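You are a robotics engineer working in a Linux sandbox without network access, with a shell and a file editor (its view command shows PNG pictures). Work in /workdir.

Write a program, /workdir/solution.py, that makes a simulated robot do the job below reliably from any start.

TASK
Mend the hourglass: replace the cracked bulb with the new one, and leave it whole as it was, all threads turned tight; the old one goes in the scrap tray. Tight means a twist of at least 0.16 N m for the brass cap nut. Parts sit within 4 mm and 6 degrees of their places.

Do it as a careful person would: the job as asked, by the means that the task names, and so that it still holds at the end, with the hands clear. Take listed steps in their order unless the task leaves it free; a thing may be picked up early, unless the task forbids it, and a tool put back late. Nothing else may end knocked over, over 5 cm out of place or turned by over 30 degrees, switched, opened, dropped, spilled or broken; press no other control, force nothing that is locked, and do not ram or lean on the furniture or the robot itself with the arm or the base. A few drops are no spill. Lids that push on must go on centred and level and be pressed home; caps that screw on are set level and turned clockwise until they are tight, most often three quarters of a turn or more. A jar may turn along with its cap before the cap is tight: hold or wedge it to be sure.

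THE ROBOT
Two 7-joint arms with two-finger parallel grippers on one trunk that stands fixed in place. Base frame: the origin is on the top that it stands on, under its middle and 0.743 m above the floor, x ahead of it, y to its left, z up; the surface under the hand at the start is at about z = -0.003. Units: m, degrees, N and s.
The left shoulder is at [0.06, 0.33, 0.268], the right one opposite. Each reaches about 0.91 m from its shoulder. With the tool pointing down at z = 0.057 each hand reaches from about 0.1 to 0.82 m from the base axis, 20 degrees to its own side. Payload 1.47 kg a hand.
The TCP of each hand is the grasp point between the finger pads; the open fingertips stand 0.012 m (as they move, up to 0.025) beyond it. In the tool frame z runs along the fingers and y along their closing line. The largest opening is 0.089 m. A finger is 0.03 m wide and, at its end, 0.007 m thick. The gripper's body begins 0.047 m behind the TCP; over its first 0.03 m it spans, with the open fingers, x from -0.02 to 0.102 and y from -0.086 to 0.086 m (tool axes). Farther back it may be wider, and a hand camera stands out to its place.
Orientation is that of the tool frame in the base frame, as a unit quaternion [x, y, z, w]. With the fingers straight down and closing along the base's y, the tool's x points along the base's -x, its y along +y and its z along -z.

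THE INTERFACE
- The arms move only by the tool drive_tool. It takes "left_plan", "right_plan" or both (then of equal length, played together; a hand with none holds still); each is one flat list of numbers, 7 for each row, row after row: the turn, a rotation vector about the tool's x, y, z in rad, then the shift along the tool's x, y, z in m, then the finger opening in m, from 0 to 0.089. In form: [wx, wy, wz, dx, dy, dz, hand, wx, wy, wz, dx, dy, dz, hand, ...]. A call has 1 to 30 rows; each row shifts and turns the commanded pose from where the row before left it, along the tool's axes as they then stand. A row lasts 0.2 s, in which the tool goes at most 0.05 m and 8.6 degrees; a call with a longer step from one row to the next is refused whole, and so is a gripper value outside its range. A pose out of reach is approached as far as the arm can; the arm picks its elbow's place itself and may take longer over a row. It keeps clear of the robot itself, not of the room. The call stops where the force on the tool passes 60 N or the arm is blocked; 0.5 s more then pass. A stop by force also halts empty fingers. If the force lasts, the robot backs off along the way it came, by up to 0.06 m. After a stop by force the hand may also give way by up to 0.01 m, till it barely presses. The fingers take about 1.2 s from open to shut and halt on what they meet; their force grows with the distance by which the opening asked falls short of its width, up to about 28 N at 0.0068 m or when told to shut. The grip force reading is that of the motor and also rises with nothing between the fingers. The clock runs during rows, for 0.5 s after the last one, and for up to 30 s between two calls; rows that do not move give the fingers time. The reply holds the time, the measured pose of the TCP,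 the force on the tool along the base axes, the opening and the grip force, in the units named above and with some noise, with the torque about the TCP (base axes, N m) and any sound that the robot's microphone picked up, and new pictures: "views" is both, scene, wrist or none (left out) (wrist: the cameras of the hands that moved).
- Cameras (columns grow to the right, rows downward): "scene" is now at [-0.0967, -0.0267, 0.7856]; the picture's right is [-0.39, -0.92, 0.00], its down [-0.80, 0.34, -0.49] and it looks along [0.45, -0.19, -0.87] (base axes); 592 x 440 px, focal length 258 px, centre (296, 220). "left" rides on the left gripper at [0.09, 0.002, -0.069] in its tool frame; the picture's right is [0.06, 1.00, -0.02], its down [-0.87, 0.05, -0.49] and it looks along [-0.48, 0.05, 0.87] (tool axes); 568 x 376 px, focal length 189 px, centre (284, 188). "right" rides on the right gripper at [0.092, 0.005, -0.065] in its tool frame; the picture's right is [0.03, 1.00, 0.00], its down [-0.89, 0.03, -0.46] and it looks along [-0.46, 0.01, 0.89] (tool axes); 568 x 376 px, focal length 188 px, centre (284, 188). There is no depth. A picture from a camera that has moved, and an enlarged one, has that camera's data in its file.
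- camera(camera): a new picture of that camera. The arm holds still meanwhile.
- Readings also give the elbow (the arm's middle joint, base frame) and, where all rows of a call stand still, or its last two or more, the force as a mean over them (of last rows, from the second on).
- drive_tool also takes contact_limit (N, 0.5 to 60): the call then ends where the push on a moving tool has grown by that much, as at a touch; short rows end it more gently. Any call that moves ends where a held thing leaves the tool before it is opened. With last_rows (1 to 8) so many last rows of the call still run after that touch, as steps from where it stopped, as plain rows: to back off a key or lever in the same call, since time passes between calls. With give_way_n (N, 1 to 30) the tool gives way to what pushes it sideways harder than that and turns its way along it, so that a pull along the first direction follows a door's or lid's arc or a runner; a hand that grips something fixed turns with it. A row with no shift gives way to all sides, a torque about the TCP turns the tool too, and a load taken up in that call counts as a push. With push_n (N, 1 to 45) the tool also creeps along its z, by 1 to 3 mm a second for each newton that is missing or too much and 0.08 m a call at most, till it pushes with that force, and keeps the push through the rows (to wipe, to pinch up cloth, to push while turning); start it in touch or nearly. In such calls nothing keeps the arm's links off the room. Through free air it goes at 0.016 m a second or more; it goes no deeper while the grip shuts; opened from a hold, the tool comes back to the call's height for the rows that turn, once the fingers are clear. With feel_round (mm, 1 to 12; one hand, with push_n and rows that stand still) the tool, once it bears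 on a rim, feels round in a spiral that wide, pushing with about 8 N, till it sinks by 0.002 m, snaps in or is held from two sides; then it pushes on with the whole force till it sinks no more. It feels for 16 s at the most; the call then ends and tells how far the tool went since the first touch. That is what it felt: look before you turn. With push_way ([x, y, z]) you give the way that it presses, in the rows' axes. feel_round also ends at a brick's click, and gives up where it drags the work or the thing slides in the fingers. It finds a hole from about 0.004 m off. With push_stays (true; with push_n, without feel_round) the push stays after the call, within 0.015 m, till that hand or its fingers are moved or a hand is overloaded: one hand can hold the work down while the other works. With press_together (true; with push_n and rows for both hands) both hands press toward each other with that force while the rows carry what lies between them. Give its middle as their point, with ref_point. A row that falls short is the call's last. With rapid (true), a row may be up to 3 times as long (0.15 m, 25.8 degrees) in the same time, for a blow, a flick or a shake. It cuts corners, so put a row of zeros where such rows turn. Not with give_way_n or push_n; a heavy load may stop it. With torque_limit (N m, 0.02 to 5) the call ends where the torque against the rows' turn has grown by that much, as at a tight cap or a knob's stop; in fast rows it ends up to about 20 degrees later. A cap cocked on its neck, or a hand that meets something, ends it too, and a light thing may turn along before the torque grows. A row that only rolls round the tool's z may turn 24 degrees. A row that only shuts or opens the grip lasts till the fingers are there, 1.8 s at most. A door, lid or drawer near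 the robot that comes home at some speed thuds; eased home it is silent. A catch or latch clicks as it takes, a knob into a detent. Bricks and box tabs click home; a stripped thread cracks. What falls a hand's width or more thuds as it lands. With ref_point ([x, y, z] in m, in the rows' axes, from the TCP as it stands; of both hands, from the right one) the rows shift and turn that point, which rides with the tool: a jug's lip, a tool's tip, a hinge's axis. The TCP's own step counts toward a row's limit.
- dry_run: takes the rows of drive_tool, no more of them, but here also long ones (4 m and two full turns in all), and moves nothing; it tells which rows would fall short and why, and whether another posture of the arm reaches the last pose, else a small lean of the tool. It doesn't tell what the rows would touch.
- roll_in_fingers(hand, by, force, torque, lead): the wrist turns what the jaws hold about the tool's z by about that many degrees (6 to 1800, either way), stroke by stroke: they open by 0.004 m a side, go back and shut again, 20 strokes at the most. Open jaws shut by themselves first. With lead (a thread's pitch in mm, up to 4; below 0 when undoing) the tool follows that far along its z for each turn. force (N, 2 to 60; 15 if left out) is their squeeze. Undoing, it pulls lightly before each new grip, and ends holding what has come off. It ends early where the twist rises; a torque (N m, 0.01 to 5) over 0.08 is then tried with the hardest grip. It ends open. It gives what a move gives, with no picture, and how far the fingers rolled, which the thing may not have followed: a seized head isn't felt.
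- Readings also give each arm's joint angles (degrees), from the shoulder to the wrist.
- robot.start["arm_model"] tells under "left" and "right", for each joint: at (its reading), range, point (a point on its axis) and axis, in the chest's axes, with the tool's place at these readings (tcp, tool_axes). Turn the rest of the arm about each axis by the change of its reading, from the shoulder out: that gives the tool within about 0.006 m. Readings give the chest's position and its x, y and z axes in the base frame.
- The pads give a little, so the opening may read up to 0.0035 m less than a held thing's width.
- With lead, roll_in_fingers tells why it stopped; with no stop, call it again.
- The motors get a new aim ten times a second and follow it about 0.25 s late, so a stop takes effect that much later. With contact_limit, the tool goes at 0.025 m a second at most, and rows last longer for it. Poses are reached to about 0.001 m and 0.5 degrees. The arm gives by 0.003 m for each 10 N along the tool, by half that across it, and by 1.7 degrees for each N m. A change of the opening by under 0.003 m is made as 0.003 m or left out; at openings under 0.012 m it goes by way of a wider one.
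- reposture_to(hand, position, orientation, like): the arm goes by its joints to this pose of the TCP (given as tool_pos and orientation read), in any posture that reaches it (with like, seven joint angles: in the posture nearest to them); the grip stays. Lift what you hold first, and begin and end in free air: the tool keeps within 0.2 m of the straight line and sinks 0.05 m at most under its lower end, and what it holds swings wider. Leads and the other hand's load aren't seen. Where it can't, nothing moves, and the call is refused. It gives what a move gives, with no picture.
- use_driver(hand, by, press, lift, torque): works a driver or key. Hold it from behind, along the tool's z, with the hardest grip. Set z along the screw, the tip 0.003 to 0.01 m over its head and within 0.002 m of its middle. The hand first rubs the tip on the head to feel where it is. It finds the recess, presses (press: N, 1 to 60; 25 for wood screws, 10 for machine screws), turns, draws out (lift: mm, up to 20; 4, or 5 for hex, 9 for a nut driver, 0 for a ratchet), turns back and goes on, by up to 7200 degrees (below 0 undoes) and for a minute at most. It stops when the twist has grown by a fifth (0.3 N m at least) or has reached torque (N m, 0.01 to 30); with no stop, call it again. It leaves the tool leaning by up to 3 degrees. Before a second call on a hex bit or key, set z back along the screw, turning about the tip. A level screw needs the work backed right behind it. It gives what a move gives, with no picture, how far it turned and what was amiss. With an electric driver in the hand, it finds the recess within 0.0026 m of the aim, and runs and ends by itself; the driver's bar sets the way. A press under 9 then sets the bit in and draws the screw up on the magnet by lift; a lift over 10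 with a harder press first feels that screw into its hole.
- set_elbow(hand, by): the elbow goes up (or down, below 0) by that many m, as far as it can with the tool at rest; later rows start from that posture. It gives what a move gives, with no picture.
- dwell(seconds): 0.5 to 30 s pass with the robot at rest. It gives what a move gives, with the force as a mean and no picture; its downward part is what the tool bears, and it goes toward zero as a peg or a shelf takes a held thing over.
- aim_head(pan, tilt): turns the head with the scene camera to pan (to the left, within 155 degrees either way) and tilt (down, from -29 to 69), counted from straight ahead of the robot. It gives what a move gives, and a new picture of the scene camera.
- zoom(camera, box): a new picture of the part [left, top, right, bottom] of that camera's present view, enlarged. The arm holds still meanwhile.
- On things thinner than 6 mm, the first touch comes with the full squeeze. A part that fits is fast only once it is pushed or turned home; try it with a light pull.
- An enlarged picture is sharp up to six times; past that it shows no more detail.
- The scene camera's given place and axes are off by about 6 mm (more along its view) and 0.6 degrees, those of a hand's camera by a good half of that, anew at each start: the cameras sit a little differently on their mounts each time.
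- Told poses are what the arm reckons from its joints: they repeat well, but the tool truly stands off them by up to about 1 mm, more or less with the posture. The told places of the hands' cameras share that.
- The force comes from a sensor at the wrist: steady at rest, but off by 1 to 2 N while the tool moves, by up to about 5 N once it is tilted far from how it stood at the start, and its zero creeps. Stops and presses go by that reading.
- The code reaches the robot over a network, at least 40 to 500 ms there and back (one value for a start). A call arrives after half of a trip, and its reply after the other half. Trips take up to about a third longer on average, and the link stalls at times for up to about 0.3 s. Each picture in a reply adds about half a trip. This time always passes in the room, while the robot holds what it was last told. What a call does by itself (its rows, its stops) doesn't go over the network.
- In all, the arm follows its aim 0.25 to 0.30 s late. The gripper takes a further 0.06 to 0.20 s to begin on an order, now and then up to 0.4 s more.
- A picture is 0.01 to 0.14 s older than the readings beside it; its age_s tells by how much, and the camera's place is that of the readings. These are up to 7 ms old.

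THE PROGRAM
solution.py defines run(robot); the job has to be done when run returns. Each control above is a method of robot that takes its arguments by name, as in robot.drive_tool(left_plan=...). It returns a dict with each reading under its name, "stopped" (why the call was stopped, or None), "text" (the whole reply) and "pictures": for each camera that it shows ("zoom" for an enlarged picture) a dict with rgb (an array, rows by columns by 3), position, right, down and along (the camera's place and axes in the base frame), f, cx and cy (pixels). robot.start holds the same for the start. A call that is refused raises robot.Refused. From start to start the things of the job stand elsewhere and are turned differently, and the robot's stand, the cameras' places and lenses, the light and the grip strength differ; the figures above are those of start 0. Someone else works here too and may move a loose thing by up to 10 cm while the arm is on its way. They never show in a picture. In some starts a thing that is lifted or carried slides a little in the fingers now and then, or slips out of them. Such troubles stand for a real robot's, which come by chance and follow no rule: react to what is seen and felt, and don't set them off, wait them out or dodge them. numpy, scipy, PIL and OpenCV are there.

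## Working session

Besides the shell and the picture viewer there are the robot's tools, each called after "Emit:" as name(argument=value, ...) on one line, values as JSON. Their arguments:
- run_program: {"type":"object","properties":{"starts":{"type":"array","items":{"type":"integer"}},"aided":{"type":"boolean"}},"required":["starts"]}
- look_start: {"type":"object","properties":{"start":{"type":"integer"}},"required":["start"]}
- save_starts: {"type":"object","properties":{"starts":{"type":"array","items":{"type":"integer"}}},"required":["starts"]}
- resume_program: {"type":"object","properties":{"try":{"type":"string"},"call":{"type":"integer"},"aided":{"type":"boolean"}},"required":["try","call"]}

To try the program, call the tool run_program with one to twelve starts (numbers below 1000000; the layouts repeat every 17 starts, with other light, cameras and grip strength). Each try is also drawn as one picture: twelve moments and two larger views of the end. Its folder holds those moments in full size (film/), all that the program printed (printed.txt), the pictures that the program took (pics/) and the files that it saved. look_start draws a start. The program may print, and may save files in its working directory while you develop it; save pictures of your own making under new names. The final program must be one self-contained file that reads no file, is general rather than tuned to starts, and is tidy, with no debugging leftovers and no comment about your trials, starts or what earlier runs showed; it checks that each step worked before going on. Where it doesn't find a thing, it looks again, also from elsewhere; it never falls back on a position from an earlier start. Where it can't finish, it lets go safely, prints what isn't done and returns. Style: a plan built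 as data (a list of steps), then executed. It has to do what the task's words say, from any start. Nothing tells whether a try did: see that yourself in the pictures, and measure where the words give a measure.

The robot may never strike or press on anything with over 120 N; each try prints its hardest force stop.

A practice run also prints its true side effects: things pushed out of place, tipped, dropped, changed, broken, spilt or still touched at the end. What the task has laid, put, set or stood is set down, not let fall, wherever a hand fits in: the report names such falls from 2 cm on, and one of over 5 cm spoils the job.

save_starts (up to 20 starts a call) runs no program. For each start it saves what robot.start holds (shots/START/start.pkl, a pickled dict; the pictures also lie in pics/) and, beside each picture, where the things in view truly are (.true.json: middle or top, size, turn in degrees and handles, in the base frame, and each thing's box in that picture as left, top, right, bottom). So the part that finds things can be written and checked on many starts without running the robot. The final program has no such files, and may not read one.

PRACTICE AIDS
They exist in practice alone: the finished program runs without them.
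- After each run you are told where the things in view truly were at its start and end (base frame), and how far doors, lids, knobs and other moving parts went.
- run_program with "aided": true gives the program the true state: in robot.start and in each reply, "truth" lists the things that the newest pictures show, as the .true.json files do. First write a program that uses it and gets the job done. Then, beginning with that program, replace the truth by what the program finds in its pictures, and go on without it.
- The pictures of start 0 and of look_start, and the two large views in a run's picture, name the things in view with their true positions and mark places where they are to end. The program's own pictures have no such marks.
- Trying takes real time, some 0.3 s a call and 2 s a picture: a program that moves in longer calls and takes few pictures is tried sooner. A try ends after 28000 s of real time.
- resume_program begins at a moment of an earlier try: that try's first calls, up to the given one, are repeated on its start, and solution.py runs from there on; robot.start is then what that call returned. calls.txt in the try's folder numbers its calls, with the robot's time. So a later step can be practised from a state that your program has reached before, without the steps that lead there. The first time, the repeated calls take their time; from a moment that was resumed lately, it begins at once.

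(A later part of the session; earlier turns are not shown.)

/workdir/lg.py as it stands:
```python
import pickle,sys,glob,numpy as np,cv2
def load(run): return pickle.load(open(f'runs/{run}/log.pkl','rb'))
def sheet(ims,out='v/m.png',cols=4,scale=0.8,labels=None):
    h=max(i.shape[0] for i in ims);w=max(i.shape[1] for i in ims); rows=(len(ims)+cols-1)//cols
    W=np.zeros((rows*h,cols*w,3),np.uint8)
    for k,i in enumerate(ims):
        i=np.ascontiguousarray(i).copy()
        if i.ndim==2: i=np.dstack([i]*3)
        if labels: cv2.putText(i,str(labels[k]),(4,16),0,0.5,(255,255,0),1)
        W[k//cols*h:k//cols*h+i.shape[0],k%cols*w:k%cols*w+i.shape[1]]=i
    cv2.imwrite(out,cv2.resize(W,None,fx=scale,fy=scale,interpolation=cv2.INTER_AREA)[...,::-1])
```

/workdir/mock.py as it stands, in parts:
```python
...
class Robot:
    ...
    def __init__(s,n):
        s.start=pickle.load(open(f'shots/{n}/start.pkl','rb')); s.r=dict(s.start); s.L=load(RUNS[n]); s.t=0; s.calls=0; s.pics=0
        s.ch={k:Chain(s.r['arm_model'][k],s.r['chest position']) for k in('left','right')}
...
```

```bash
cd /workdir && sed -n 1,300p dev/p8_steps.py
```

```text
# ---------------------------------------------------------------- getting ready

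NO_WAY = 10.0                          # the awkwardness of a place where there may be no table


def survey(bench):
    """Find everything on the table roughly, with both hands' cameras and the head's."""
    arms = sorted((bench.worker, bench.helper), key=lambda arm: abs(arm.position[1]))
    for arm in arms:
        arm.rise(CEILING)
        arm.reposture(LOOKOUT)
    bench.overview = [bench.link.scene_view(), *(arm.view() for arm in arms)]
    for swing, strictness in ((0, 1.5), (40, 1.0), (20, 0.5)):
        for arm in arms if swing else ():
            arm.reposture(LOOKOUT + swing * np.eye(7)[0])
            bench.overview.append(arm.view())
            arm.reposture(LOOKOUT)
        for thing in bench.things.values():
            thing.pose = None
        if all([bench.spot(thing, bench.overview, grid(*thing.area, thing.step, bench.table), strictness)
                for thing in bench.on_table]):
            break
    for thing in (bench.stand, bench.new_bulb, bench.tray):
        if not thing.pose:
            raise Trouble(f'the {thing.name} is nowhere to be seen')
    strips = grid((0.2, -0.9), (0.5, 0.9), 0.02, bench.table).reshape(16, -1, 3)
    table = strips[0, bench.bare(strips).mean(0) > 0.4, 1]
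    walls = [drum(5.0, 2.0, at=(0.2, y)) for y in (table.min(initial=-0.4) - 5.1, table.max(initial=0.4) + 5.1)]
    bench.fixtures = np.vstack([MAST, *walls])


def move_efforts(bench, places, arm, other):
    """For each place, how awkward it is to bring the stand there and to have an arm work on it."""
    start = bench.stand.pose.origin
    way = start + np.array([0, 1 / 3, 2 / 3, 1])[:, None, None] * (places - start)
    spacing = gap(placed(bench.stand.bulk, way, 0), bench.bodies(bench.hourglass))
    radius, distance = apart(places, arm.shoulder), apart(places, start)
    wants = [0.25 - apart(places, other.shoulder), 0.27 - radius, radius - arm.reach(0.31) + 0.04,
             0.205 - apart(places, MAST[0]), 3 * (np.minimum(spacing[0], 0.04) - spacing.min(0))]
    unknown = (distance > STAND_RADIUS + 0.04) & ~bench.bare(places)
    beyond = apart(places, np.clip(places[:, :2], *WORK_AREA)) > 0
    return distance + 0.05 * (distance > MM) + 5 * np.maximum(wants, 0).sum(0) + NO_WAY * (unknown | beyond)


def work_place(bench, arm, other):
    """The nearest place for the stand at which an arm has room to work, and how awkward that is."""
    places = around(bench.stand.pose.origin, 0.17, 0.01)
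    effort = move_efforts(bench, places, arm, other)
    stretch = sum(max(abs(apart(thing.pose.origin, arm.shoulder) - 0.42) - 0.22, 0)
                  for thing in (bench.new_bulb, bench.tray))
    return places[effort.argmin()], effort.min() + 20 * stretch + 0.1 * apart(bench.tray.pose.origin, arm.shoulder)


def choose_arms(bench):
    """Give the work to the arm that is better placed, and fold the other one out of its way."""
    pair = bench.worker, bench.helper
    bench.worker, bench.helper = min(pair, pair[::-1], key=lambda arms: work_place(bench, *arms)[1])
    helper = bench.helper
    work = np.vstack([drum(0.17, 0.7, at=thing.pose.origin) for thing in (bench.stand, bench.new_bulb, bench.tray)])

    def hindrance(joints):
        crowding = np.maximum(0.15 - gap(helper.chain.body(joints)[:, None], work), 0)
        return (helper.room_on_way(joints, bench.bodies()) < 0.02) + (crowding ** 2).sum() + 2e-5 * np.abs(joints).sum()

    helper.rest = min((np.array([turn, -20, swing - turn, 100, 0, 100, 0.0])
                       for turn in (0, 60, 115) for swing in (0, -25, -50)), key=hindrance)
    helper.play(helper.fingers(0.0))
    helper.reposture(helper.rest)


def calibrate(bench):
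    """Find the stand's size and pose exactly, and with them how the hand's camera is mounted."""
    arm, stand, plate = bench.worker, bench.stand, bench.plate
    if not (bench.seek(stand, 0.13) or bench.seek(stand, 0.35)):
        raise Trouble('the stand is nowhere to be seen')
    arm.mount_error = np.zeros(6)
    views = bench.views_from(stand.top + LOOK_HEIGHT * UP, 4, stand.pose.point(stand.detail[:, POINT]), 0.012)
    rough, poses = stand.pose, []
    places, sizes = around(rough.origin, 0.024, 2 * MM), np.arange(0.9, 1.11, 0.015) / rough.scale
    for view in views:
        stand.pose, _ = search([view], copies(plate.outline, plate.seat), rough, places, 2 * MM, sizes=sizes)
        poses.append(bench.match(stand, [view], 2 * MM, any_turn=True)[0])
    slopes = np.vstack([np.hstack([np.eye(3), -view.tool.axes[:, :2]]) for view in views] + [0.15 * np.eye(5)[3:]])
    tops = [pose.point(STUD_TOP * UP) for pose in poses]
    solution = np.linalg.lstsq(slopes, np.concatenate([*tops, (0, 0)]), rcond=None)[0]
    for view in views:
        view.correct([*solution[3:], 0, 0, 0, 0])
    yaw = heading(toward(3 * np.array([pose.yaw for pose in poses])).sum(0)) / 3
    pose = Pose(solution[:3], turned(yaw * UP), np.mean([pose.scale for pose in poses])).shifted(-STUD_TOP * UP)
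    pose, score = fit(views, stand.detail, pose, z=8 * MM, yaw=2, scale=0.03, mount=(3 * MM, 3 * MM, 0, 0.4, 0.4, 0.4))
    bench.place_stand(pose)
    if score < 0.35:
        raise Trouble('the top of the hourglass does not show clearly')

    knob = plate.top
    top = bench.touch(knob)
    table = bench.touch(at_height(bench.free_places(0.02, fingertip(0.0))[0], pose.origin[2] + top - knob[2]))
    scale = (top - table) / (PLATE_SEAT + KNOB_TOP)
    if abs(scale - pose.scale) > 0.05:
        raise Trouble('the hourglass does not feel as tall as it looks')
    camera = np.mean([(view.origin - knob) @ view.tool.axes for view in views], axis=0)
    arm.mount_error = views[0].error + np.pad((scale / pose.scale - 1) * camera + (knob[2] - top) * UP, (0, 3))
    bench.table, bench.home = table, Pose(at_height(pose.origin, table), pose.axes, scale)
    for thing in (stand, *bench.parts):
        thing.sizes = (scale,)
    for thing in bench.on_table:
        thing.pose = thing.pose and thing.pose.upright(table)
    bench.place_stand(bench.home)


def shift_stand(bench, goal):
    """Carry the whole hourglass to a pose by its knob or, where the grip does not bear it, slide it there."""
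    arm, stand, plate = bench.worker, bench.stand, bench.plate
    height = 0.02
    drift = np.zeros(3)                # how far from its aim it comes down, as the hand sags under it
    for leeway in np.array([2.5, 3, 3.5, 3.5, 5, 10]) * MM:
        way, turn = goal.origin - drift - stand.pose.origin, wrap(goal.yaw - stand.pose.yaw)
        if apart(goal.origin, stand.pose.origin) < leeway and abs(turn) < 3:
            return
        arm.opening = plate.span + SLACK
        there = TWISTS + arm.azimuth(plate.grasp) + turn - arm.azimuth(plate.grasp + way)
        room = np.minimum(bench.twist_room(plate.grasp, bench.hourglass),
                          arm.room(plate.grasp + way, there, bench.obstacles(bench.hourglass)))
        askew = np.abs(toward(TWISTS + arm.azimuth(plate.grasp)) @ way)
        bench.reach_for(plate, bench.best_twist(np.minimum(room, 0.02) - 0.1 * askew - (np.abs(there) > TWISTS[-1])))
        arm.close_on(plate)
        start, held = arm.tool, stand.pose.seen_from(arm.tool)
        for share, lift, step in ((0, height, 4 * MM), (1, height, 8 * MM), (1, 0.0, 2 * MM)):
            hand = Pose(start.origin + share * way + lift * UP, turned(share * turn * UP) @ start.axes)
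            if arm.play(arm.rows_through(arm.line(hand, step))):
                break
        if not arm.pinches(plate):
            height = 0.4 * height
        bench.place_stand(arm.tool.carrying(held).upright(bench.table))
        aimed = stand.pose.origin
        bench.leave(plate)
        bench.find_stand()
        drift += 0.7 * np.clip(stand.pose.origin - aimed - drift, -0.01, 0.01)
    raise Trouble('the stand does not stay where it is put')


def make_room(bench):
    """Where the stand is too close to the robot for the hand to turn over it, move it out."""
    pose = bench.stand.pose
    if apart(work_place(bench, bench.worker, bench.helper)[0], pose.origin) > MM:
        bench.seek(bench.new_bulb, 0.13)
        bench.find_stand()
        shift_stand(bench, Pose(work_place(bench, bench.worker, bench.helper)[0], pose.axes, pose.scale))


def put_back(bench):
    bench.find_stand()
    shift_stand(bench, bench.home)


# ---------------------------------------------------------------- nuts

SNUG, TIGHT, FIRM = 0.09, 0.17, 0.24   # torques in N m
LEAN = 50                              # how far from upright the hand that holds the stand leans
PECKS = np.vstack([np.zeros(3), ring(1.5 * MM, 0.0, 6)])


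def stroke_range(bench, nut):
    """The widest range of twists through which the hand can turn over a nut's post."""
    grasp = bench.stand.pose.point(nut.seat) + (nut.grip + fingertip(nut.span)) * UP
    for clearance in np.linspace(CLEARANCE, 5 * MM, 6):
        free = bench.free_twists(grasp, bench.hourglass, clearance)
        run = max(np.split(free, np.flatnonzero(np.diff(free) > 9) + 1), key=len)
        if np.ptp(run) > 85:
            break
    if np.ptp(run) < 30:
        raise Trouble(f'the hand has no room to turn the {nut.name}')
    return run[0], run[-1]


def stroke(bench, nut, start, end, rate=ROW_ROLL, **options):
    """Grip a nut anew at one twist and turn it to another; tells whether the torque stopped it."""
    arm = bench.worker
    if arm.opening == 0.0:
        arm.play(arm.fingers(nut.span + SLACK) + arm.roll(start - arm.twist))
        seen = bench.glance(bench.stand, 0.01)
        if not seen:
            raise Trouble('the stand is no longer where it was seen')
        if apart(seen.point(nut.seat), arm.position) < SLACK / 2:    # the nut is still between the fingers
            bench.place_stand(seen)
            arm.settle(arm.pose_for(at_height(0.6 * nut.grasp + 0.4 * arm.position, nut.grasp[2]), start))
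    start = arm.twist
    stopped = arm.play(arm.fingers(0.0) + arm.roll(end - start, max((end - start) / 360 * PITCH, -nut.rise), rate),
                       **options)
    if not arm.pinches(nut):
        nut.mounted, nut.lost = False, True
        raise Trouble(f'the fingers lost the {nut.name}')
    nut.rise = float(np.clip(nut.rise + (arm.twist - start) / 360 * PITCH, 0, THREAD))
    bench.place_stand(bench.stand.pose)
    return 'torque' in (stopped or '')


def is_threaded(arm):
    """Tell by a light pull whether the nut in the fingers is on its thread."""
    return arm.creep(arm.position[2] + 0.012, 2.5, MM)


def carry_nut(arm, nut):
    """Note that a nut has come up off its stud with the fingers."""
    nut.pose = nut.pose.upright(nut.pose.origin[2] + arm.position[2] - nut.grasp[2])
    arm.carry(nut)


def reach_for_nut(bench, nut, sweep):
    """Bring the fingers around a nut on its stud, ready for a stroke by an angle; gives the stroke's two twists."""
    bench.worker.opening = nut.span + SLACK
    low, high = stroke_range(bench, nut)
    start, end = (low + high + np.sign([-sweep, sweep]) * min(abs(sweep), 0.8 * (high - low))) / 2
    bench.go(nut.grasp + 0.04 * UP, start)
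    seen = bench.glance(bench.stand, 0.02)
    if not seen:
        bench.find_stand()
        raise Trouble('the stand is no longer where it was seen')
    bench.place_stand(seen)
    bench.reach_for(nut, start)
    return start, end


def loosen_nut(bench, nut):
    """Undo a nut by a little. Where the stand turns along, the other hand holds it for the next try."""
    start, end = reach_for_nut(bench, nut, 40)
    before = bench.stand.pose.yaw
    stroke(bench, nut, start, end)
    bench.leave(nut)
    bench.find_stand()
    if wrap(bench.stand.pose.yaw - before) > 0.6 * (end - start):
        hold_stand(bench)
        raise Trouble(f'the stand turns along with the {nut.name}')


def take_off_nut(bench, nut):
    arm = bench.worker
    if not is_mounted(bench, nut):
        return
    bench.find_stand()
    arm.opening = nut.span + SLACK
    low, high = stroke_range(bench, nut)
    bench.reach_for(nut, low)
    for _ in range(int(3600 / (high - low))):
        stroke(bench, nut, low, high)
        if nut.rise > THREAD * 0.6 and not is_threaded(arm):
            carry_nut(arm, nut)
            return lay_aside(bench)
    raise Trouble(f'the {nut.name} does not come off')


def start_nut(bench, nut):
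    """Set a nut on its stud and turn it till the thread takes it."""
    arm = bench.worker
    bench.pick(nut)
    low, high = stroke_range(bench, nut)
    for peck in PECKS:
        if -3 * MM < bench.lower(bench.stand.pose.point(nut.seat) + THREAD * UP + peck, high, 0.017) < 5 * MM:
            arm.play([arm.row(shift=(0, 0, MM))] + arm.roll(low - high, (low - high) / 360 * PITCH))
            if is_threaded(arm):
                arm.load, nut.mounted, nut.rise = None, True, THREAD - PITCH / 2
                return bench.place_stand(bench.stand.pose)
    raise Trouble(f'the {nut.name} does not take the thread')


def put_on_nut(bench, nut):
    """Run a nut part of the way down its stud, well short of where it could take the stand along."""
    arm = bench.worker
    bench.find_stand()
    mounted = is_mounted(bench, nut)
    arm.opening = nut.span + SLACK
    low, high = stroke_range(bench, nut)
    if mounted:
        bench.reach_for(nut, high)
        arm.close_on(nut)
    else:
        start_nut(bench, nut)
    for _ in range(int(np.ceil((nut.rise - THREAD / 2) / PITCH * 360 / (high - low)))):
        stroke(bench, nut, high, low, torque_limit=SNUG)
    if not is_threaded(arm):
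        carry_nut(arm, nut)
        raise Trouble(f'the {nut.name} does not stay on the thread')
    bench.leave(nut)


def screw_down_nut(bench, nut):
    start, end = reach_for_nut(bench, nut, -240)
    for _ in range(int(2400 / (start - end))):
        if stroke(bench, nut, start, end, 12, torque_limit=SNUG):
            bench.leave(nut)
            return check_seated(bench, nut)
    raise Trouble(f'the {nut.name} does not run down')


def hold_poses(bench, pose):
    """Ways for the helper to lean its fingertips on the base of the stand in that pose, best first."""
    helper, worker = bench.helper, bench.worker
    worker.opening = bench.nuts[0].span + SLACK
    grasps = [pose.point(nut.seat) + (nut.grip + fingertip(nut.span)) * UP for nut in bench.nuts]
    things = bench.bodies(bench.hourglass)
```

```bash
cd /workdir && sed -n 301,600p dev/p8_steps.py
```

```text
    fixed = np.vstack([things, worker.body[:-5]])
    crowd = np.vstack([things, drum(STAND_RADIUS * pose.scale, bench.plate.top[2], at=pose.origin)])
    options = []
    for middle, aside, side in product((60, 180, 300), range(-56, 57, 16), (-90, 90)):
        out = pose.yaw + middle + aside
        along, across = -np.sin(np.radians(LEAN)) * toward(out) - np.cos(np.radians(LEAN)) * UP, toward(out + side)
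        axes = np.column_stack([across, np.cross(along, across), along])
        near = pose.point(0.05 * toward(middle) + BASE_TOP * UP) + 0.013 * UP - fingertip(0) * along
        way = [Pose(near + 0.05 * toward(out) + rise * UP, axes) for rise in (0.22, 0.03)] + [Pose(near, axes)]
        swing = helper.azimuth(near - 0.25 * along) * helper.chain.spindles[0, 2]
        seeds = [np.array([swing, 0, 0, 140, bend, 55, roll]) for bend in (-55, 0, 55) for roll in range(-120, 121, 60)]
        nearest = max(seeds, key=lambda seed: (helper.chain.forward(seed)[0].axes * axes).sum())
        low = helper.chain.solve(way[-1], nearest)
        high = None if low is None else helper.chain.solve(way[0], low)
        if high is None or low[3] > 168 or abs(low[2]) > 60:
            continue
        body = helper.chain.body(low)[3:]
        room = min(gap(body, fixed), gap(body[-6:], helper.body[:1]), helper.room_on_way(high, crowd),
                   *(np.percentile(worker.room(grasp, TWISTS, body), 65) for grasp in grasps))
        if room > CLEARANCE / 2:
            options.append((min(room, 0.06) - 2e-4 * abs(aside) - 2e-3 * max(low[3] - 155, 0), high, way))
    return [option[1:] for option in sorted(options, key=lambda option: -option[0])]


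def turn_to_helper(bench):
    """Turn the stand, and move it if need be, till the helper can get at its base."""
    pose = bench.stand.pose
    places = around(pose.origin, 0.09, 0.03)
    efforts = move_efforts(bench, places, bench.worker, bench.helper)
    for place, turn in product(places[np.argsort(efforts)[:min(14, np.sum(efforts < NO_WAY))]], (30, -30, 60)):
        goal = Pose(place, turned(turn * UP) @ pose.axes, pose.scale)
        if len(hold_poses(bench, goal)) > 1:
            return shift_stand(bench, goal)


def step_back(bench):
    arm = bench.worker
    bench.go(arm.chain.forward(LOOKOUT)[0].origin, 0)


def hold_stand(bench):
    """Press the stand down on the table with the other hand, so that it cannot turn along."""
    helper = bench.helper
    release_stand(bench)
    bench.find_stand()
    options = hold_poses(bench, bench.stand.pose)
    step_back(bench)
    for joints, way in options[:6]:
        try:
            helper.reposture(joints)
        except Trouble:
            continue
        if helper.can_follow(way[1:]):
            bench.way_out = way[1::-1]
            helper.move(helper.line(way[1], 0.025))
            helper.move(helper.line(way[2], 0.015))
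            helper.creep(way[2].origin[2] - 0.016, 3, 2 * MM)
            idle = helper.reading('force')[2]
            helper.play([helper.row()] * 5, push_n=20, push_way=-UP @ helper.tool.axes, push_stays=True)
            if helper.reading('force')[2] - idle < 10:
                raise Trouble('the fingers do not bear on the base')
            return
        helper.reposture(helper.rest)
    bench.find_stand()
    turn_to_helper(bench)
    raise Trouble('the other hand does not get to the base')


def release_stand(bench):
    helper = bench.helper
    if bench.way_out:
        step_back(bench)
        with suppress(Trouble):
            helper.move(helper.line(Pose(helper.position + 0.025 * UP, helper.tool.axes), 4 * MM))
        while bench.way_out:
            helper.move(helper.line(bench.way_out[0], 0.025))
            bench.way_out.pop(0)
        helper.reposture(helper.rest)


def torque_after(arm, by):
    """Roll the hand by an angle; gives the torque about the upright that it then feels."""
    arm.play(arm.roll(by))
    return arm.reading('torque')[2]


def hard_stroke(bench, nut):
    """Turn a nut on bit by bit, till it is firm or the fingers have slipped over it; gives the torque that it took."""
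    arm = bench.worker
    start, end = reach_for_nut(bench, nut, -90)
    idle = np.mean([torque_after(arm, 0) for _ in range(5)])
    arm.close_on(nut)
    torques, most = [idle], 0.0
    while most < FIRM and 3 * len(torques) <= start - end:
        torques.append(torque_after(arm, -3))
        most = max(most, np.mean(torques[-2:]) - idle)
    bench.leave(nut)
    return most


def tighten_nut(bench, nut):
    torque = hard_stroke(bench, nut)
    if torque < SNUG:
        screw_down_nut(bench, nut)
    if torque < FIRM:
        torque = hard_stroke(bench, nut)
    if torque < TIGHT:
        raise Trouble(f'the {nut.name} takes no more than {torque:.2f} N m')


# ---------------------------------------------------------------- loose parts

def take_off(bench, part):
    if is_mounted(bench, part):
        bench.find_stand()
        bench.pick(part)
        lay_aside(bench)


def find_tray(bench):
    if not (bench.seek(bench.tray, 0.13) or bench.seek(bench.tray, 0.35)):
        raise Trouble('the scrap tray is nowhere to be seen')


def scrap(bench, bulb):
    """Stand the cracked bulb in the tray or, where it has fallen over, lay it there lengthwise."""
    arm, tray = bench.worker, bench.tray
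    find_tray(bench)
    floor = tray.pose.point(4 * MM * UP)
    if bulb.mounted:
        bench.find_stand()
    else:
        locate(bench, bulb)
    if is_handy(bench, bulb):
        bench.pick(bulb)
    else:
        gather(bench, bulb)
    if not bulb.askew:
        bench.set_down(floor, [tray])
    elif not any(lay_down(bench, floor, twist)
                 for twist in sorted(arm.twist_for(floor, tray.pose.yaw + np.array([0, 180])), key=abs)):
        raise Trouble(f'the hand does not get the {bulb.name} over the scrap tray')


def check_scrapped(bench, bulb):
    find_tray(bench)
    locate(bench, bulb)
    if (np.abs((bulb.middle - bench.tray.pose.origin) @ bench.tray.pose.axes)[:2] > (0.055, 0.028)).any():
        scrap(bench, bulb)
        raise Trouble(f'the {bulb.name} does not stay in the scrap tray')


def check_seated(bench, part):
    """See that a part that was just put in sits in its place."""
    seat = bench.stand.pose.point(part.seat)
    pose = bench.measure(part)
    if pose is None:
        raise Trouble(f'the {part.name} does not show in its place')
    if part in bench.nuts:
        part.rise = max(pose.origin[2] - seat[2], 0.0) * (pose.origin[2] - seat[2] > 2 * MM)
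        seated = not part.rise
    else:
        part.pose = pose
        seated = part.mounted = apart(pose.origin, seat) < 3 * MM and abs(pose.origin[2] - seat[2]) < 3 * MM
    if not seated:
        raise Trouble(f'the {part.name} does not sit in its place')


def plate_twist(bench):
    """A twist for picking up the plate that leaves the hand room to turn its holes onto the studs."""
    arm, stand, plate = bench.worker, bench.stand, bench.plate
    over = stand.pose.point(plate.seat) + 0.04 * UP
    there = arm.twist_for(over, TWISTS + arm.azimuth(plate.grasp) + stand.pose.yaw - plate.pose.yaw)
    room = np.minimum(bench.twist_room(plate.grasp, [plate]),
                      arm.room(over, there, bench.obstacles([plate, *bench.hourglass])))
    return bench.best_twist(room - (np.abs(there) > 136))


def put_in(bench, part):
    """Fetch the new bulb, the collar or the plate and let it down into its place."""
    arm, stand = bench.worker, bench.stand
    if not part.mounted and (part.lost or not is_handy(bench, part)):
        retrieve(bench, part)
    bench.find_stand()
    seat = stand.pose.point(part.seat)
    if part is bench.collar and not part.mounted:
        seat = at_height((bench.measure(bench.new_bulb) or stand.pose).origin, seat[2])
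    if part is bench.new_bulb and not part.mounted:
        bench.seek(part, 0.13)
    if is_mounted(bench, part):
        return check_seated(bench, part)
    keyed = part is bench.plate
    bench.pick(part, plate_twist(bench) if keyed else None)
    for peck in PECKS:
        twist = arm.twist_for(seat, arm.tool.yaw + stand.pose.yaw - part.pose.yaw) if keyed else bench.frame_twist()
        if -6 * MM < bench.lower(seat + peck, twist, stand.top[2] + 0.013 - seat[2], 7 if keyed else 4) < 3 * MM:
            arm.let_go()
            part.mounted = True
            bench.leave(part)
            return check_seated(bench, part)
    raise Trouble(f'the {part.name} does not go into its place')


# ---------------------------------------------------------------- the plan

@dataclass(frozen=True)
class Step:
    words: str
    action: callable
    thing: str = None
    needed: bool = True                # whether the job ends where this step fails

    def __str__(self):
        return self.words.format(self.thing)


ATTEMPTS = 8

PLAN = [
    Step('look over the table', survey),
    Step('choose the working arm', choose_arms),
    Step('measure the hourglass', calibrate),
    Step('make room to work', make_room, needed=False),
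    *(Step('loosen the {}', loosen_nut, name, needed=False) for name in NUT_NAMES),
    Step('let go of the stand', release_stand),
    *(Step('take off the {}', take_off_nut, name) for name in NUT_NAMES),
    Step('take off the {}', take_off, 'top plate'),
    Step('take off the {}', take_off, 'cork collar'),
    Step('put the {} in the scrap tray', scrap, 'cracked bulb'),
    Step('see that the {} stays in the tray', check_scrapped, 'cracked bulb', needed=False),
    Step('put in the {}', put_in, 'new bulb'),
    Step('put on the {}', put_in, 'cork collar'),
    Step('put on the {}', put_in, 'top plate'),
    *(Step('put on the {}', put_on_nut, name) for name in NUT_NAMES),
    Step('hold the stand', hold_stand),
    *(Step('screw down the {}', screw_down_nut, name, needed=False) for name in NUT_NAMES),
    *(Step('tighten the {}', tighten_nut, name, needed=False) for name in NUT_NAMES),
    Step('let go of the stand', release_stand),
    Step('put the hourglass back in its place', put_back, needed=False),
    Step('take the hands away', step_back),
]

RETREAT = [
    Step('free the working hand', free_hand),
    Step('let down what it still holds', let_down),
    Step('let go of the stand', release_stand),
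    Step('take the hands away', step_back),
]


def perform(bench, step):
    """Try a step several times, with the hand freed in between; gives the last trouble, or None."""
    things = [bench.things[step.thing]] if step.thing else []
    trouble = None
    bench.worker.barred.clear()
    for _ in range(ATTEMPTS):
        try:
            if trouble:
                free_hand(bench)
            step.action(bench, *things)
            return None
        except Exception as latest:    # whatever goes wrong, the hands still have to let go safely
            trouble = latest
    return trouble


def run(robot):
    bench, undone = Bench(robot), []
    for index, step in enumerate(PLAN):
        trouble = perform(bench, step)
        if trouble:
            print(f'Could not {step}, because {trouble}.')
            undone += PLAN[index:] if step.needed else [step]
            for way_out in RETREAT if step.needed else RETREAT[:2]:
                perform(bench, way_out)
            if step.needed:
                break
    print('Not done: ' + '; '.join(map(str, undone)) + '.' if undone else 'The hourglass is mended.')
```

```bash
cd /workdir && cat dev/p7_fallen.py; cat v/m1.txt v/m2.txt
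```

```text
# ---------------------------------------------------------------- parts that have fallen or were moved

SLANTS = 0, -15, -25                   # how the hand may lean to get in beside something tall
SCOOP_BANK, LAYING_BANK = 50, 66       # how far it banks to either side to turn the plate over
SCOOP = 0.035                          # how far the fingers go in around the plate's rim


def rests(part, views, places, step, colours=()):
    """For each way in which a part may lie, its best pose on the places and the match; best first."""
    found = []
    for tilt in part.tilts:
        count = int(5 * part.extent * abs(np.sin(np.radians(tilt))) / step) + 1
        for yaw in np.arange(count) * 360 / count:
            pose = part.resting(tipped(yaw, tilt))
            found.append(search(views, part.outline, pose, places + pose.origin, step, colours=colours))
    return sorted(found, key=lambda rest: -rest[1])


def footholds(bench, part, middle):
    """Places around a point on which a part may rest: on the table and on the flat things there."""
    places, exact = around(at_height(middle, bench.table), 0.18, part.step), part is not bench.plate
    uneven = [thing for thing in bench.things.values() if thing.core is None or thing.height > 0.2]
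    decks = [places[apart(places, flat) < flat[2]] + (flat[4] - bench.table) * UP
             for flat in bench.bodies(uneven, exact)[len(bench.fixtures):] if flat[2] > 0.015]
    places = np.unique(np.vstack([places, *decks]), axis=0)
    places = places[apart(places, bench.worker.shoulder) < bench.worker.reach(0.0) + part.extent]
    taken = np.vstack([bench.bodies([part], exact), bench.worker.body[:1], bench.helper.body[:1]])
    return places[gap(placed(drum(4 * MM, 0.01, MM), places, 0), taken) > 0]


def right_way_up(views, pose):
    """The plate's rim looks alike from both sides, so let its knob tell which way up it lies."""
    both = pose, pose.carrying(Pose(PLATE_HEIGHT * UP, tipped(0, 180), pose.scale))
    upright, overturned = sorted(both, key=lambda way: way.tilt)
    return upright if fit(views, KNOB, upright, xy=0.5 * MM)[1] > 0.2 else overturned


def examine(bench, part):
    """Tell from close by whether a part is where it was spotted, and note how it lies."""
    floor, step = part.bottom, 0.6 * part.step
    look = at_height(floor, max(bench.skyline(part), floor[2] + part.height) + LOOK_HEIGHT)
    views = bench.views_from(look, 2, part.middle[None], part.extent + 0.012)
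    fits = [fit(views, part.outline, pose, z=3 * MM, tilt=3, yaw=6, spread=step)
            for pose, _ in rests(part, views, around(floor, 0.011, step), step)[:24]]
    pose, score = max(fits, key=lambda rest: rest[1])
    part.pose = right_way_up(views, pose) if part is bench.plate else pose
    if part.askew:
        return score > 0.36
    part.pose = part.pose.upright(floor[2] if abs(part.pose.origin[2] - floor[2]) < 3 * MM else part.pose.origin[2])
    return bench.confirm(part, any_turn=True)


def back_in_seat(bench, part):
    """Tell whether a part that was lost over the stand has fallen into its own place there."""
    play = THREAD * (part in bench.nuts)
    seat = bench.stand.pose.shifted(part.seat + play * UP)
    if apart(part.pose.origin, seat.origin) < 0.05:
        part.pose = seat
        pose = bench.measure(part)
        if pose and np.all(np.abs(pose.origin - seat.origin) < 3 * MM + play * UP):
            part.mounted, part.rise = True, float(np.clip(play + pose.origin[2] - seat.origin[2], 0, play))
            bench.place_stand(bench.stand.pose)
    return part.mounted


def hunt(bench, part, last):
    """Search the table for a part, first around its last place and then farther and farther out."""
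    tried, colours = [np.zeros(3)], [colour for colour in part.colours if colour[0] is not WOOD]
    others = np.array([other.middle for other in bench.parts if not other.lost])
    middles = grid((0.18, -0.55), (0.45, 0.6), 0.22, bench.table)
    middles = middles[apart(middles, bench.worker.shoulder) < bench.worker.reach(0.0)]
    for middle in (last, *middles[np.argsort(apart(middles, last))]):
        with suppress(Trouble):
            views = bench.wide_views(np.clip(middle[:2], *WORK_AREA))
            places = footholds(bench, part, middle)
            for reach, least in ((0.09, 2 * part.sure), *[(0.3, part.sure)] * 3):
                fresh = places[(apart(places[:, None], tried).min(1) > 0.015) & (apart(places, middle) < reach)]
                pose, score = rests(part, views, fresh, part.step, colours)[0]
                if score > least:
                    part.pose = pose
                    tried.append(part.middle)
                    if examine(bench, part) and np.linalg.norm(others - part.middle, axis=1).min() > 0.01:
                        return True
    return False


def locate(bench, part):
    """Find a loose part exactly, wherever and however it lies."""
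    last = part.pose
    if part.lost or part.askew or not bench.confirm(part):
        part.lost = True
        if not (back_in_seat(bench, part) or hunt(bench, part, last.origin)):
            part.pose = last
            raise Trouble(f'the {part.name} is nowhere to be seen')
        alike = [part.pose.axes @ turned(turn * UP) for turn in (0, 120, 240)]
        part.lost, part.pose.axes = False, max(alike, key=lambda axes: axes[:, 0] @ last.axes[:, 0])


def is_handy(bench, part):
    """Whether a part is in its seat, or stands beside the stand where the hand gets at it from straight above."""
    bench.worker.opening = part.span + SLACK
    standing = not part.askew and apart(part.middle, bench.stand.pose.origin) > STAND_RADIUS
    return part.mounted or standing and bench.twist_room(part.grasp, [part]).max() > 4 * MM


def approaches(bench, part, obstacles):
    """Ways for the hand to come down on a part: how good each is, its top and its end."""
    arm, axis = bench.worker, part.pose.axes[:, 2]
    slope = apart(axis, UP)
    if part.height * slope > 0.05:     # a bulb on its side is taken across either of its chambers
        holds = product((part.grip, LOWER_CHAMBER), (0, 20, -20, 35, -35, 180, 160, -160, 145, -145))
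    else:
        holds = product((part.grip,), range(-180, 180, 15))
    for (grip, aside), lean in product(holds, SLANTS):
        axes = downward(heading(axis) + aside, lean)
        tips = part.grasp_at(grip) - (fingertip(part.span) - 0.014 * abs(axes[2, 0])) * UP
        goal = Pose(tips, axes).shifted(-fingertip(part.span) * UP)
        high = goal.shifted((goal.origin[2] - LEANING_HEIGHT) * UP)
        points = np.linspace(high.origin, goal.origin, 12)
        twists = arm.twist_for(points, goal.yaw)
        misfit = ((2e-5 * abs(aside) + (3 * MM + 0.07 * part.height) * abs(toward(aside)[1])) * slope
                  + 2e-4 * abs(lean) + 1e-6 * abs(twists[0]) + 6 * MM * (grip < part.grip))
        if np.abs(twists).max() < 160 and arm.reaches(high):
            yield min(arm.room(points, twists, obstacles, lean).min(), 8 * MM) - misfit, high, goal


def rim_approaches(bench, plate, obstacles):
    """The same for the overturned plate: the hand ends banked beside it, aimed at its rim."""
    arm = bench.worker
    for pinch, side in product(plate.pose.point(ring(STAND_RADIUS - 0.02, 0.009, 36)), (1, -1)):
        inward, bank = heading(plate.middle - pinch), SCOOP_BANK * side
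        tips = Pose(at_height(pinch, max(pinch[2], bench.table + 0.023)), downward(inward - 90 * side, 0, bank))
        goal = tips.shifted(-(fingertip(plate.span) + SCOOP) * UP)
        high = Pose(at_height(goal.origin, LEANING_HEIGHT), goal.axes)
        points = np.vstack([np.linspace(high.origin, goal.origin, 12), goal.point(SCOOP * UP)])
        twists = arm.twist_for(points, goal.yaw)
        misfit = 2 * (tips.origin[2] - pinch[2]) + 2e-5 * abs(arm.twist_for(pinch, inward))
        if abs(twists[0]) <= TWISTS[-1] and can_lean(bench, goal.origin, twists[0], (0, bank)):
            yield min(arm.room(points, twists, obstacles, 0, bank).min(), 0.02) - misfit, high, goal


def scoop(arm, plate, start):
    """Get a finger under the rim of the overturned plate, and tip the plate up with it."""
    under = start.shifted(SCOOP * UP)
    raised = Pose(under.origin + 0.016 * toward(heading(start.axes[:, 2])) + 0.024 * UP, start.axes)
    arm.settle(start)
    if any(arm.play(arm.rows_through(arm.line(pose, 4 * MM)), contact_limit=6) for pose in (under, raised)):
        arm.bar(start)
        arm.move(arm.line(start, 4 * MM))
        raise Trouble(f'the finger does not get under the {plate.name}')
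    hanging = turned([90 * np.sign(start.axes[2, 1]), 0, 0])
    plate.pose = raised.carrying(Pose((plate.pose.scale * STAND_RADIUS + 5 * MM) * UP, hanging, plate.pose.scale))


def best_approach(bench, part, ways, *without):
    """The best of the ways to a part, as it would be without certain things in the way."""
    bench.worker.opening = part.span + SLACK
    obstacles = bench.obstacles([part, *without], exact=True)
    return max(ways(bench, part, obstacles), key=lambda way: way[0], default=(-1, None, None))


def clear_around(bench, part, ways):
    """Move the loose parts away that hinder the hand at a part."""
    near = [other for other in bench.parts if other not in (part, bench.old_bulb)
            and not (other.mounted or other.lost) and apart(other.middle, part.grasp) < 0.15]
    for other in sorted(near, key=lambda other: -best_approach(bench, part, ways, other)[0]):
        if best_approach(bench, part, ways)[0] > min(best_approach(bench, part, ways, *near)[0] - 3 * MM, 0):
            return
        if is_handy(bench, other) and bench.confirm(other):
            bench.pick(other)
            lay_aside(bench)


def gather(bench, part):
    """Pick up a part that lies askew or in a tight spot, if possible with the camera toward its top."""
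    arm, overturned = bench.worker, part is bench.plate and part.pose.tilt > 90
    ways = rim_approaches if overturned else approaches
    clear_around(bench, part, ways)
    merit, high, goal = best_approach(bench, part, ways)
    if merit < -0.016:
        raise Trouble(f'the hand does not get at the {part.name}')
    bench.go(high.origin, arm.twist_for(high.origin, goal.yaw))
    arm.move(arm.line(high))
    arm.settle(high)
    if arm.creep(goal.origin[2], 3, 5 * MM) and arm.position[2] > goal.origin[2] + 4 * MM:
        arm.bar(goal)
        raise Trouble(f'something is in the way of the fingers at the {part.name}')
    if overturned:
        scoop(arm, part, goal)
    arm.play(arm.fingers(0.0))
    arm.lift(part, 0.03)
    arm.unlean()


def can_lean(bench, point, twist, slant):
    """Whether the working arm can slant its hand over a point and come down to it, clear of everything."""
    arm, high = bench.worker, at_height(point, LEANING_HEIGHT)
    joints = arm.natural_joints(high, twist)
    for place, share in ((high, 0.5), (high, 1), (point, 1)):
        joints = arm.chain.solve(arm.pose_for(place, twist, *share * np.array(slant)), joints)
        if joints is None or joints[3] > 168 or abs(joints[2]) > 60:
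            return False
        if gap(arm.chain.body(joints)[6:-4], bench.obstacles()[:-1]) < CLEARANCE / 2:
            return False
    return True


def shed_plate(bench, bank):
    """Draw the lower finger out from under the plate, turning it so steep that the rim slides down."""
    arm = bench.worker
    arm.play(arm.fingers(0.045))
    tip = fingertip(arm.opening) * UP
    back = at_height(arm.aim.point(tip - 0.035 * UP), bench.table + 0.025)
    arm.move(arm.line(Pose(back, downward(arm.aim.yaw, 0, 0.4 * bank)).shifted(-tip), 4 * MM))


def lay_down(bench, place, twist, slant=(0.0, 0.0), clearance=-np.inf):
    """Let the load down with its middle over a place and the hand leaning or banked, if the arm can."""
    arm, part, obstacles = bench.worker, bench.worker.load, bench.obstacles()
    hand = arm.pose_for(place, twist, *slant)
    goal = place + part.resting(hand.axes @ arm.held.axes).origin - hand.axes @ arm.held.origin
    high, low = (Pose(at_height(goal, z), hand.axes) for z in (LEANING_HEIGHT, goal[2] + 0.025))
    twist = arm.twist_for(goal, arm.azimuth(place) + twist)
    room = min(arm.room(goal, twist, obstacles, *slant), arm.room(high.origin, twist, obstacles))
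    if room < clearance or abs(twist) > TWISTS[-1] or any(slant) and not can_lean(bench, low.origin, twist, slant):
        return False
    bench.go(high.origin, twist)
    bench.straighten()
    if not arm.can_follow([high, Pose(goal, hand.axes)]):
        return False
    for pose in (high, low):
        arm.move(arm.line(pose, ROW_SHIFT / 2))
    arm.creep(goal[2] - 0.015, 2.5, 1.5 * MM)
    arm.let_go()
    part.lost = True
    if slant[1]:
        shed_plate(bench, slant[1])
    arm.creep(arm.position[2] + 0.05, 8, 5 * MM)
    arm.unlean()
    arm.rise(LEANING_HEIGHT)
    return True


def stand_up(bench):
    """Set the load down in the open, with the hand slanting so that it comes as near upright as may be."""
    arm, part = bench.worker, bench.worker.load
    axis = arm.held.axes[:, 2]
    grip = (fingertip(part.span) * UP - arm.held.origin) @ axis
    lean = min(wrap(np.degrees(np.arctan2(axis[0], -axis[2])) - 20) + 20, 95 if part.grip > 0.09 else 50)
    bank, twists = 0.0, (70, -70, 100, -100, 35, -35, 0)
    if part is bench.plate and abs(axis[1]) > 0.9:
        lean, bank = 0.0, -LAYING_BANK * np.sign(axis[1])
    elif lean < -45 or grip < part.grip - 0.04 or abs(axis[1]) * grip > 0.02:    # it needs a better hold first
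        lean, twists = 0.0, (100, -100, 130, -130)
    places = bench.free_places(part.extent + 0.01, part.grip + fingertip(0.0))[::5]
    manners = ((lean, bank), CLEARANCE), ((lean, bank), 3 * MM), ((0.0, bank / 2), -np.inf)
    if not any(lay_down(bench, place, twist, *manner) for manner, place, twist in product(manners, places, twists)):
        raise Trouble(f'there is no room to lay the {part.name} down')


def lay_aside(bench):
    """Set the load down where it is easy to pick up again."""
    arm = bench.worker
    bench.straighten()
    if arm.load.askew:
        stand_up(bench)
    else:
        bench.set_down(bench.free_places(arm.load.bulk[0, 2], arm.held.origin[2])[0])


def retrieve(bench, part):
    """Find a loose part and, where it lies askew or in a tight spot, stand it up in the open."""
    for _ in range(6):
        locate(bench, part)
        if is_handy(bench, part):
            return
        gather(bench, part)
        lay_aside(bench)
    raise Trouble(f'the {part.name} does not stay upright')


def is_mounted(bench, part):
    """Whether a part is in its place in the stand. A loose one is found and made ready to pick up."""
    if not part.mounted:
        retrieve(bench, part)
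    return part.mounted


def free_hand(bench):
    """Get the working hand empty and clear."""
    arm, part = bench.worker, bench.worker.load
    if part:
        arm.creep(arm.position[2] + 0.02, 8, 3 * MM)
        arm.unlean()
        lay_aside(bench)
        part.lost = True
    arm.let_go()
    arm.unlean()
    with suppress(Trouble):
        arm.rise(LEANING_HEIGHT)


def let_down(bench):
    """As a last resort, lower the load right where it is till it bears, and let go of it."""
    arm = bench.worker
    if arm.load:
        arm.creep(bench.table + fingertip(0.0), 2.5, 4 * MM)
        arm.let_go()
        free_hand(bench)
```

```bash
cd /workdir && for i in $(seq 1 56); do pgrep -f mock.py >/dev/null || break; sleep 10; done; cat v/m1.txt v/m2.txt
```

```text
0 views 3 walls [-0.8   0.96] err [3, 2, 7, 3] 5s right [  0. -50.] shift [0. 0.] [304, 304, 304] 45,-50:d17,r58 47,-43:d16,r30 41,-57:d18,r48 43,-30:d16,r44 33,-59:d19,r56 hold 0 [ 54.  72.  -0.  47.  57.  64. -17.] 0s [304, 304, 304] t955 calls 509 pics 142
1 views 3 walls [-0.8  1. ] err [2, 1, 4, 2] 5s left [ 60. -85.] shift [0.03 0.01] [304, 304, 304] 39,8:d30,r31 21,3:d22,r21 42,17:d40,r27 48,27:d50,r52 18,-4:d16,r33 hold 0 [-14.   6.   2. 157.  42.  62. 105.] 0s [128, 304, 120] t1075 calls 574 pics 161
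   no IK [ 0.431 -0.282  0.43 ]
2 views 3 walls [-0.8  1. ] err [5, 5, 8, 1] 5s left [ 60. -85.] shift [0. 0.] [304, 304, 304] 42,16:d29,r26 43,25:d38,r32 24,3:d16,r21 46,37:d50,r57 41,2:d16,r21 hold 0 [ -1.  10.   2. 151.  64.  56. -67.] 0s [304, 304, 120] t1013 calls 528 pics 147
3 views 3 walls [-0.56  1.  ] err [12, 16, 16, 7] 5s left [ 60. -60.] shift [0. 0.] [304, 304, 304] 33,7:d20,r38 33,14:d27,r47 36,22:d35,r30 16,-7:d16,r42 36,30:d42,r21 hold 0 [ -1.  15.   2. 142.  60.  58. 116.] 0s [304, 304, 112] t1013 calls 528 pics 147
5 views 3 walls [-0.72  1.  ] err [4, 4, 6, 4] 5s left [ 60. -85.] shift [0.04 0.01] [304, 304, 304] 36,-1:d20,r24 20,8:d28,r48 39,-8:d16,r22 50,35:d59,r62 42,4:d28,r21 hold 0 [-16.   7.   2. 154.  46.  61. 108.] 0s [176, 304, 104] t1080 calls 573 pics 161
6 views 3 walls [-0.52  0.94] err [9, 5, 8, 1] 5s left [0. 0.] shift [ 0.03 -0.02] [304, 304, 304] 24,-7:d17,r56 32,-5:d19,r49 28,-13:d24,r35 42,-8:d29,r57 21,-13:d22,r28 hold 0 [ 40.  18.   3. 138.  71.  53. 120.] 0s [304, 304, 136] t1023 calls 554 pics 156
7 views 5 walls [-0.5  0.9] err [8, 1, 23, 2] 14s left [0. 0.] shift [0. 0.] [304, 304, 304] 38,-10:d17,r59 30,-11:d16,r35 22,-13:d18,r49 48,-7:d23,r38 35,-18:d23,r34 hold 0 [ 27.  25.   2. 127.  57.  61. 122.] 0s [304, 304, 104] t990 calls 533 pics 150
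   no IK [0.098 0.126 0.113]
   no IK [0.098 0.126 0.113]
   no IK [0.098 0.126 0.134]
8 views 5 walls [-0.5   0.92] err [5, 5, 5, 15] 16s left [0. 0.] shift [ 0.04 -0.01] [304, 304, 304] 27,-19:d16,r50 27,11:d18,r61 37,-2:d18,r70 36,-13:d18,r48 33,7:d18,r51 hold 0 [ 22.   7.   2. 155.  52.  59. 109.] 0s [96, 304, 304] t1059 calls 573 pics 161
9 views 3 walls [-0.76  1.  ] err [11, 3, 8, 1] 5s left [ 60. -85.] shift [-0.01  0.13] [304, 304, 304] 23,4:d16,r22 38,7:d27,r33 40,14:d34,r32 45,25:d45,r52 34,37:d51,r40 hold 0 [ 14.   8.   2. 153.  40.  63. -74.] 0s [104, 304, 80] t1108 calls 597 pics 167
10 views 3 walls [-0.5   0.82] err [7, 6, 5, 4] 5s left [0. 0.] shift [0. 0.] [304, 304, 304] 21,-1:d16,r27 17,-8:d15,r37 33,2:d16,r13 37,56:d71,r63 23,55:d69,r31 hold 0 [ -3.  13.   2. 146.  60.  58. 115.] 0s [304, 304, 112] t1040 calls 533 pics 147
11 views 3 walls [-0.6  1. ] err [10, 2, 5, 7] 5s left [  0. -25.] shift [0. 0.] [304, 304, 304] 21,7:d19,r47 29,-20:d17,r59 19,-12:d17,r58 34,57:d61,r64 24,-16:d16,r28 hold 0 [  9.  19.   3. 138.  66.  55. 120.] 0s [304, 304, 120] t1002 calls 525 pics 147
12 views 3 walls [-0.58  0.88] err [5, 3, 5, 6] 6s left [ 60. -60.] shift [0. 0.] [304, 304, 304] 28,-21:d17,r62 39,-9:d18,r74 34,-16:d17,r46 44,0:d23,r49 21,10:d15,r38 hold 0 [ 21.   2.   2. 163.  64.  56. 109.] 0s [112, 304, 304] t977 calls 523 pics 147
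Traceback (most recent call last):
  File "/workdir/mock.py", line 58, in <module>
    try: st.action(B,*CUR)
         ~~~~~~~~~^^^^^^^^
  File "/workdir/lib.py", line 1654, in choose_arms
    helper.play(helper.fingers(0.0))
    ~~~~~~~~~~~^^^^^^^^^^^^^^^^^^^^^
  File "/workdir/lib.py", line 774, in play
    stopped = self.link.call('drive_tool', **{f'{self.side}_plan': np.ravel(part)}, **options)['stopped']
              ~~~~~~~~~~~~~~^^^^^^^^^^^^^^^^^^^^^^^^^^^^^^^^^^^^^^^^^^^^^^^^^^^^^^^^^^^^^^^^^^
  File "/workdir/lib.py", line 614, in call
    reply = getattr(self.robot, control)(**plain)
  File "/workdir/mock.py", line 39, in drive_tool
    else: s.r[side+'_width']=s.o-.014
                             ^^^
AttributeError: 'Robot' object has no attribute 'o'
```

```bash
cd /workdir && sed -i 's/s.t=0; s.calls=0; s.pics=0/s.t=0; s.calls=0; s.pics=0; s.o=.088/' mock.py && (OMP_NUM_THREADS=1 python mock.py 30 31 > v/m1.txt 2>&1 &) ; OMP_NUM_THREADS=1 python mock.py 32 33; sleep 5; cat v/m1.txt
```

```text
15 views 5 walls [-0.7  1. ] err [5, 1, 2, 8] 13s left [ 60. -60.] shift [0. 0.] [304, 304, 304] 27,-19:d18,r61 33,-14:d17,r38 39,-10:d19,r47 28,12:d16,r41 46,-9:d26,r45 hold 0 [ 22.   9.   2. 152.  65.  56. -67.] 0s [304, 304, 112] t1001 calls 530 pics 149
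16 views 3 walls [-1.  1.] err [7, 1, 6, 2] 4s left [  60. -110.] shift [0.04 0.08] [304, 304, 304] 33,34:d54,r39 16,-7:d16,r33 32,41:d61,r49 42,46:d67,r66 27,49:d69,r45 hold 0 [-16.   8.   2. 154.  41.  63. 106.] 0s [136, 304, 112] t1139 calls 588 pics 161
13 views 3 walls [-0.9  1. ] err [8, 7, 8, 3] 5s left [  60. -110.] shift [0. 0.] [304, 304, 304] 21,3:d18,r21 39,34:d50,r39 33,38:d53,r32 50,37:d56,r71 41,-6:d15,r20 hold 0 [ -4.   6.   2. 156.  48.  61. 107.] 0s [120, 304, 144] t1049 calls 539 pics 151
14 views 5 walls [-0.64  1.  ] err [4, 4, 10, None] 13s left [0. 0.] shift [0. 0.] [304, 304, 304] 41,1:d17,r65 33,-1:d18,r52 22,0:d18,r57 27,-10:d27,r68 39,-6:d23,r23 hold 0 [  72.   19.   -0.  136. -128.   31.   65.] 0s [304, 304, 224] t971 calls 518 pics 145
```

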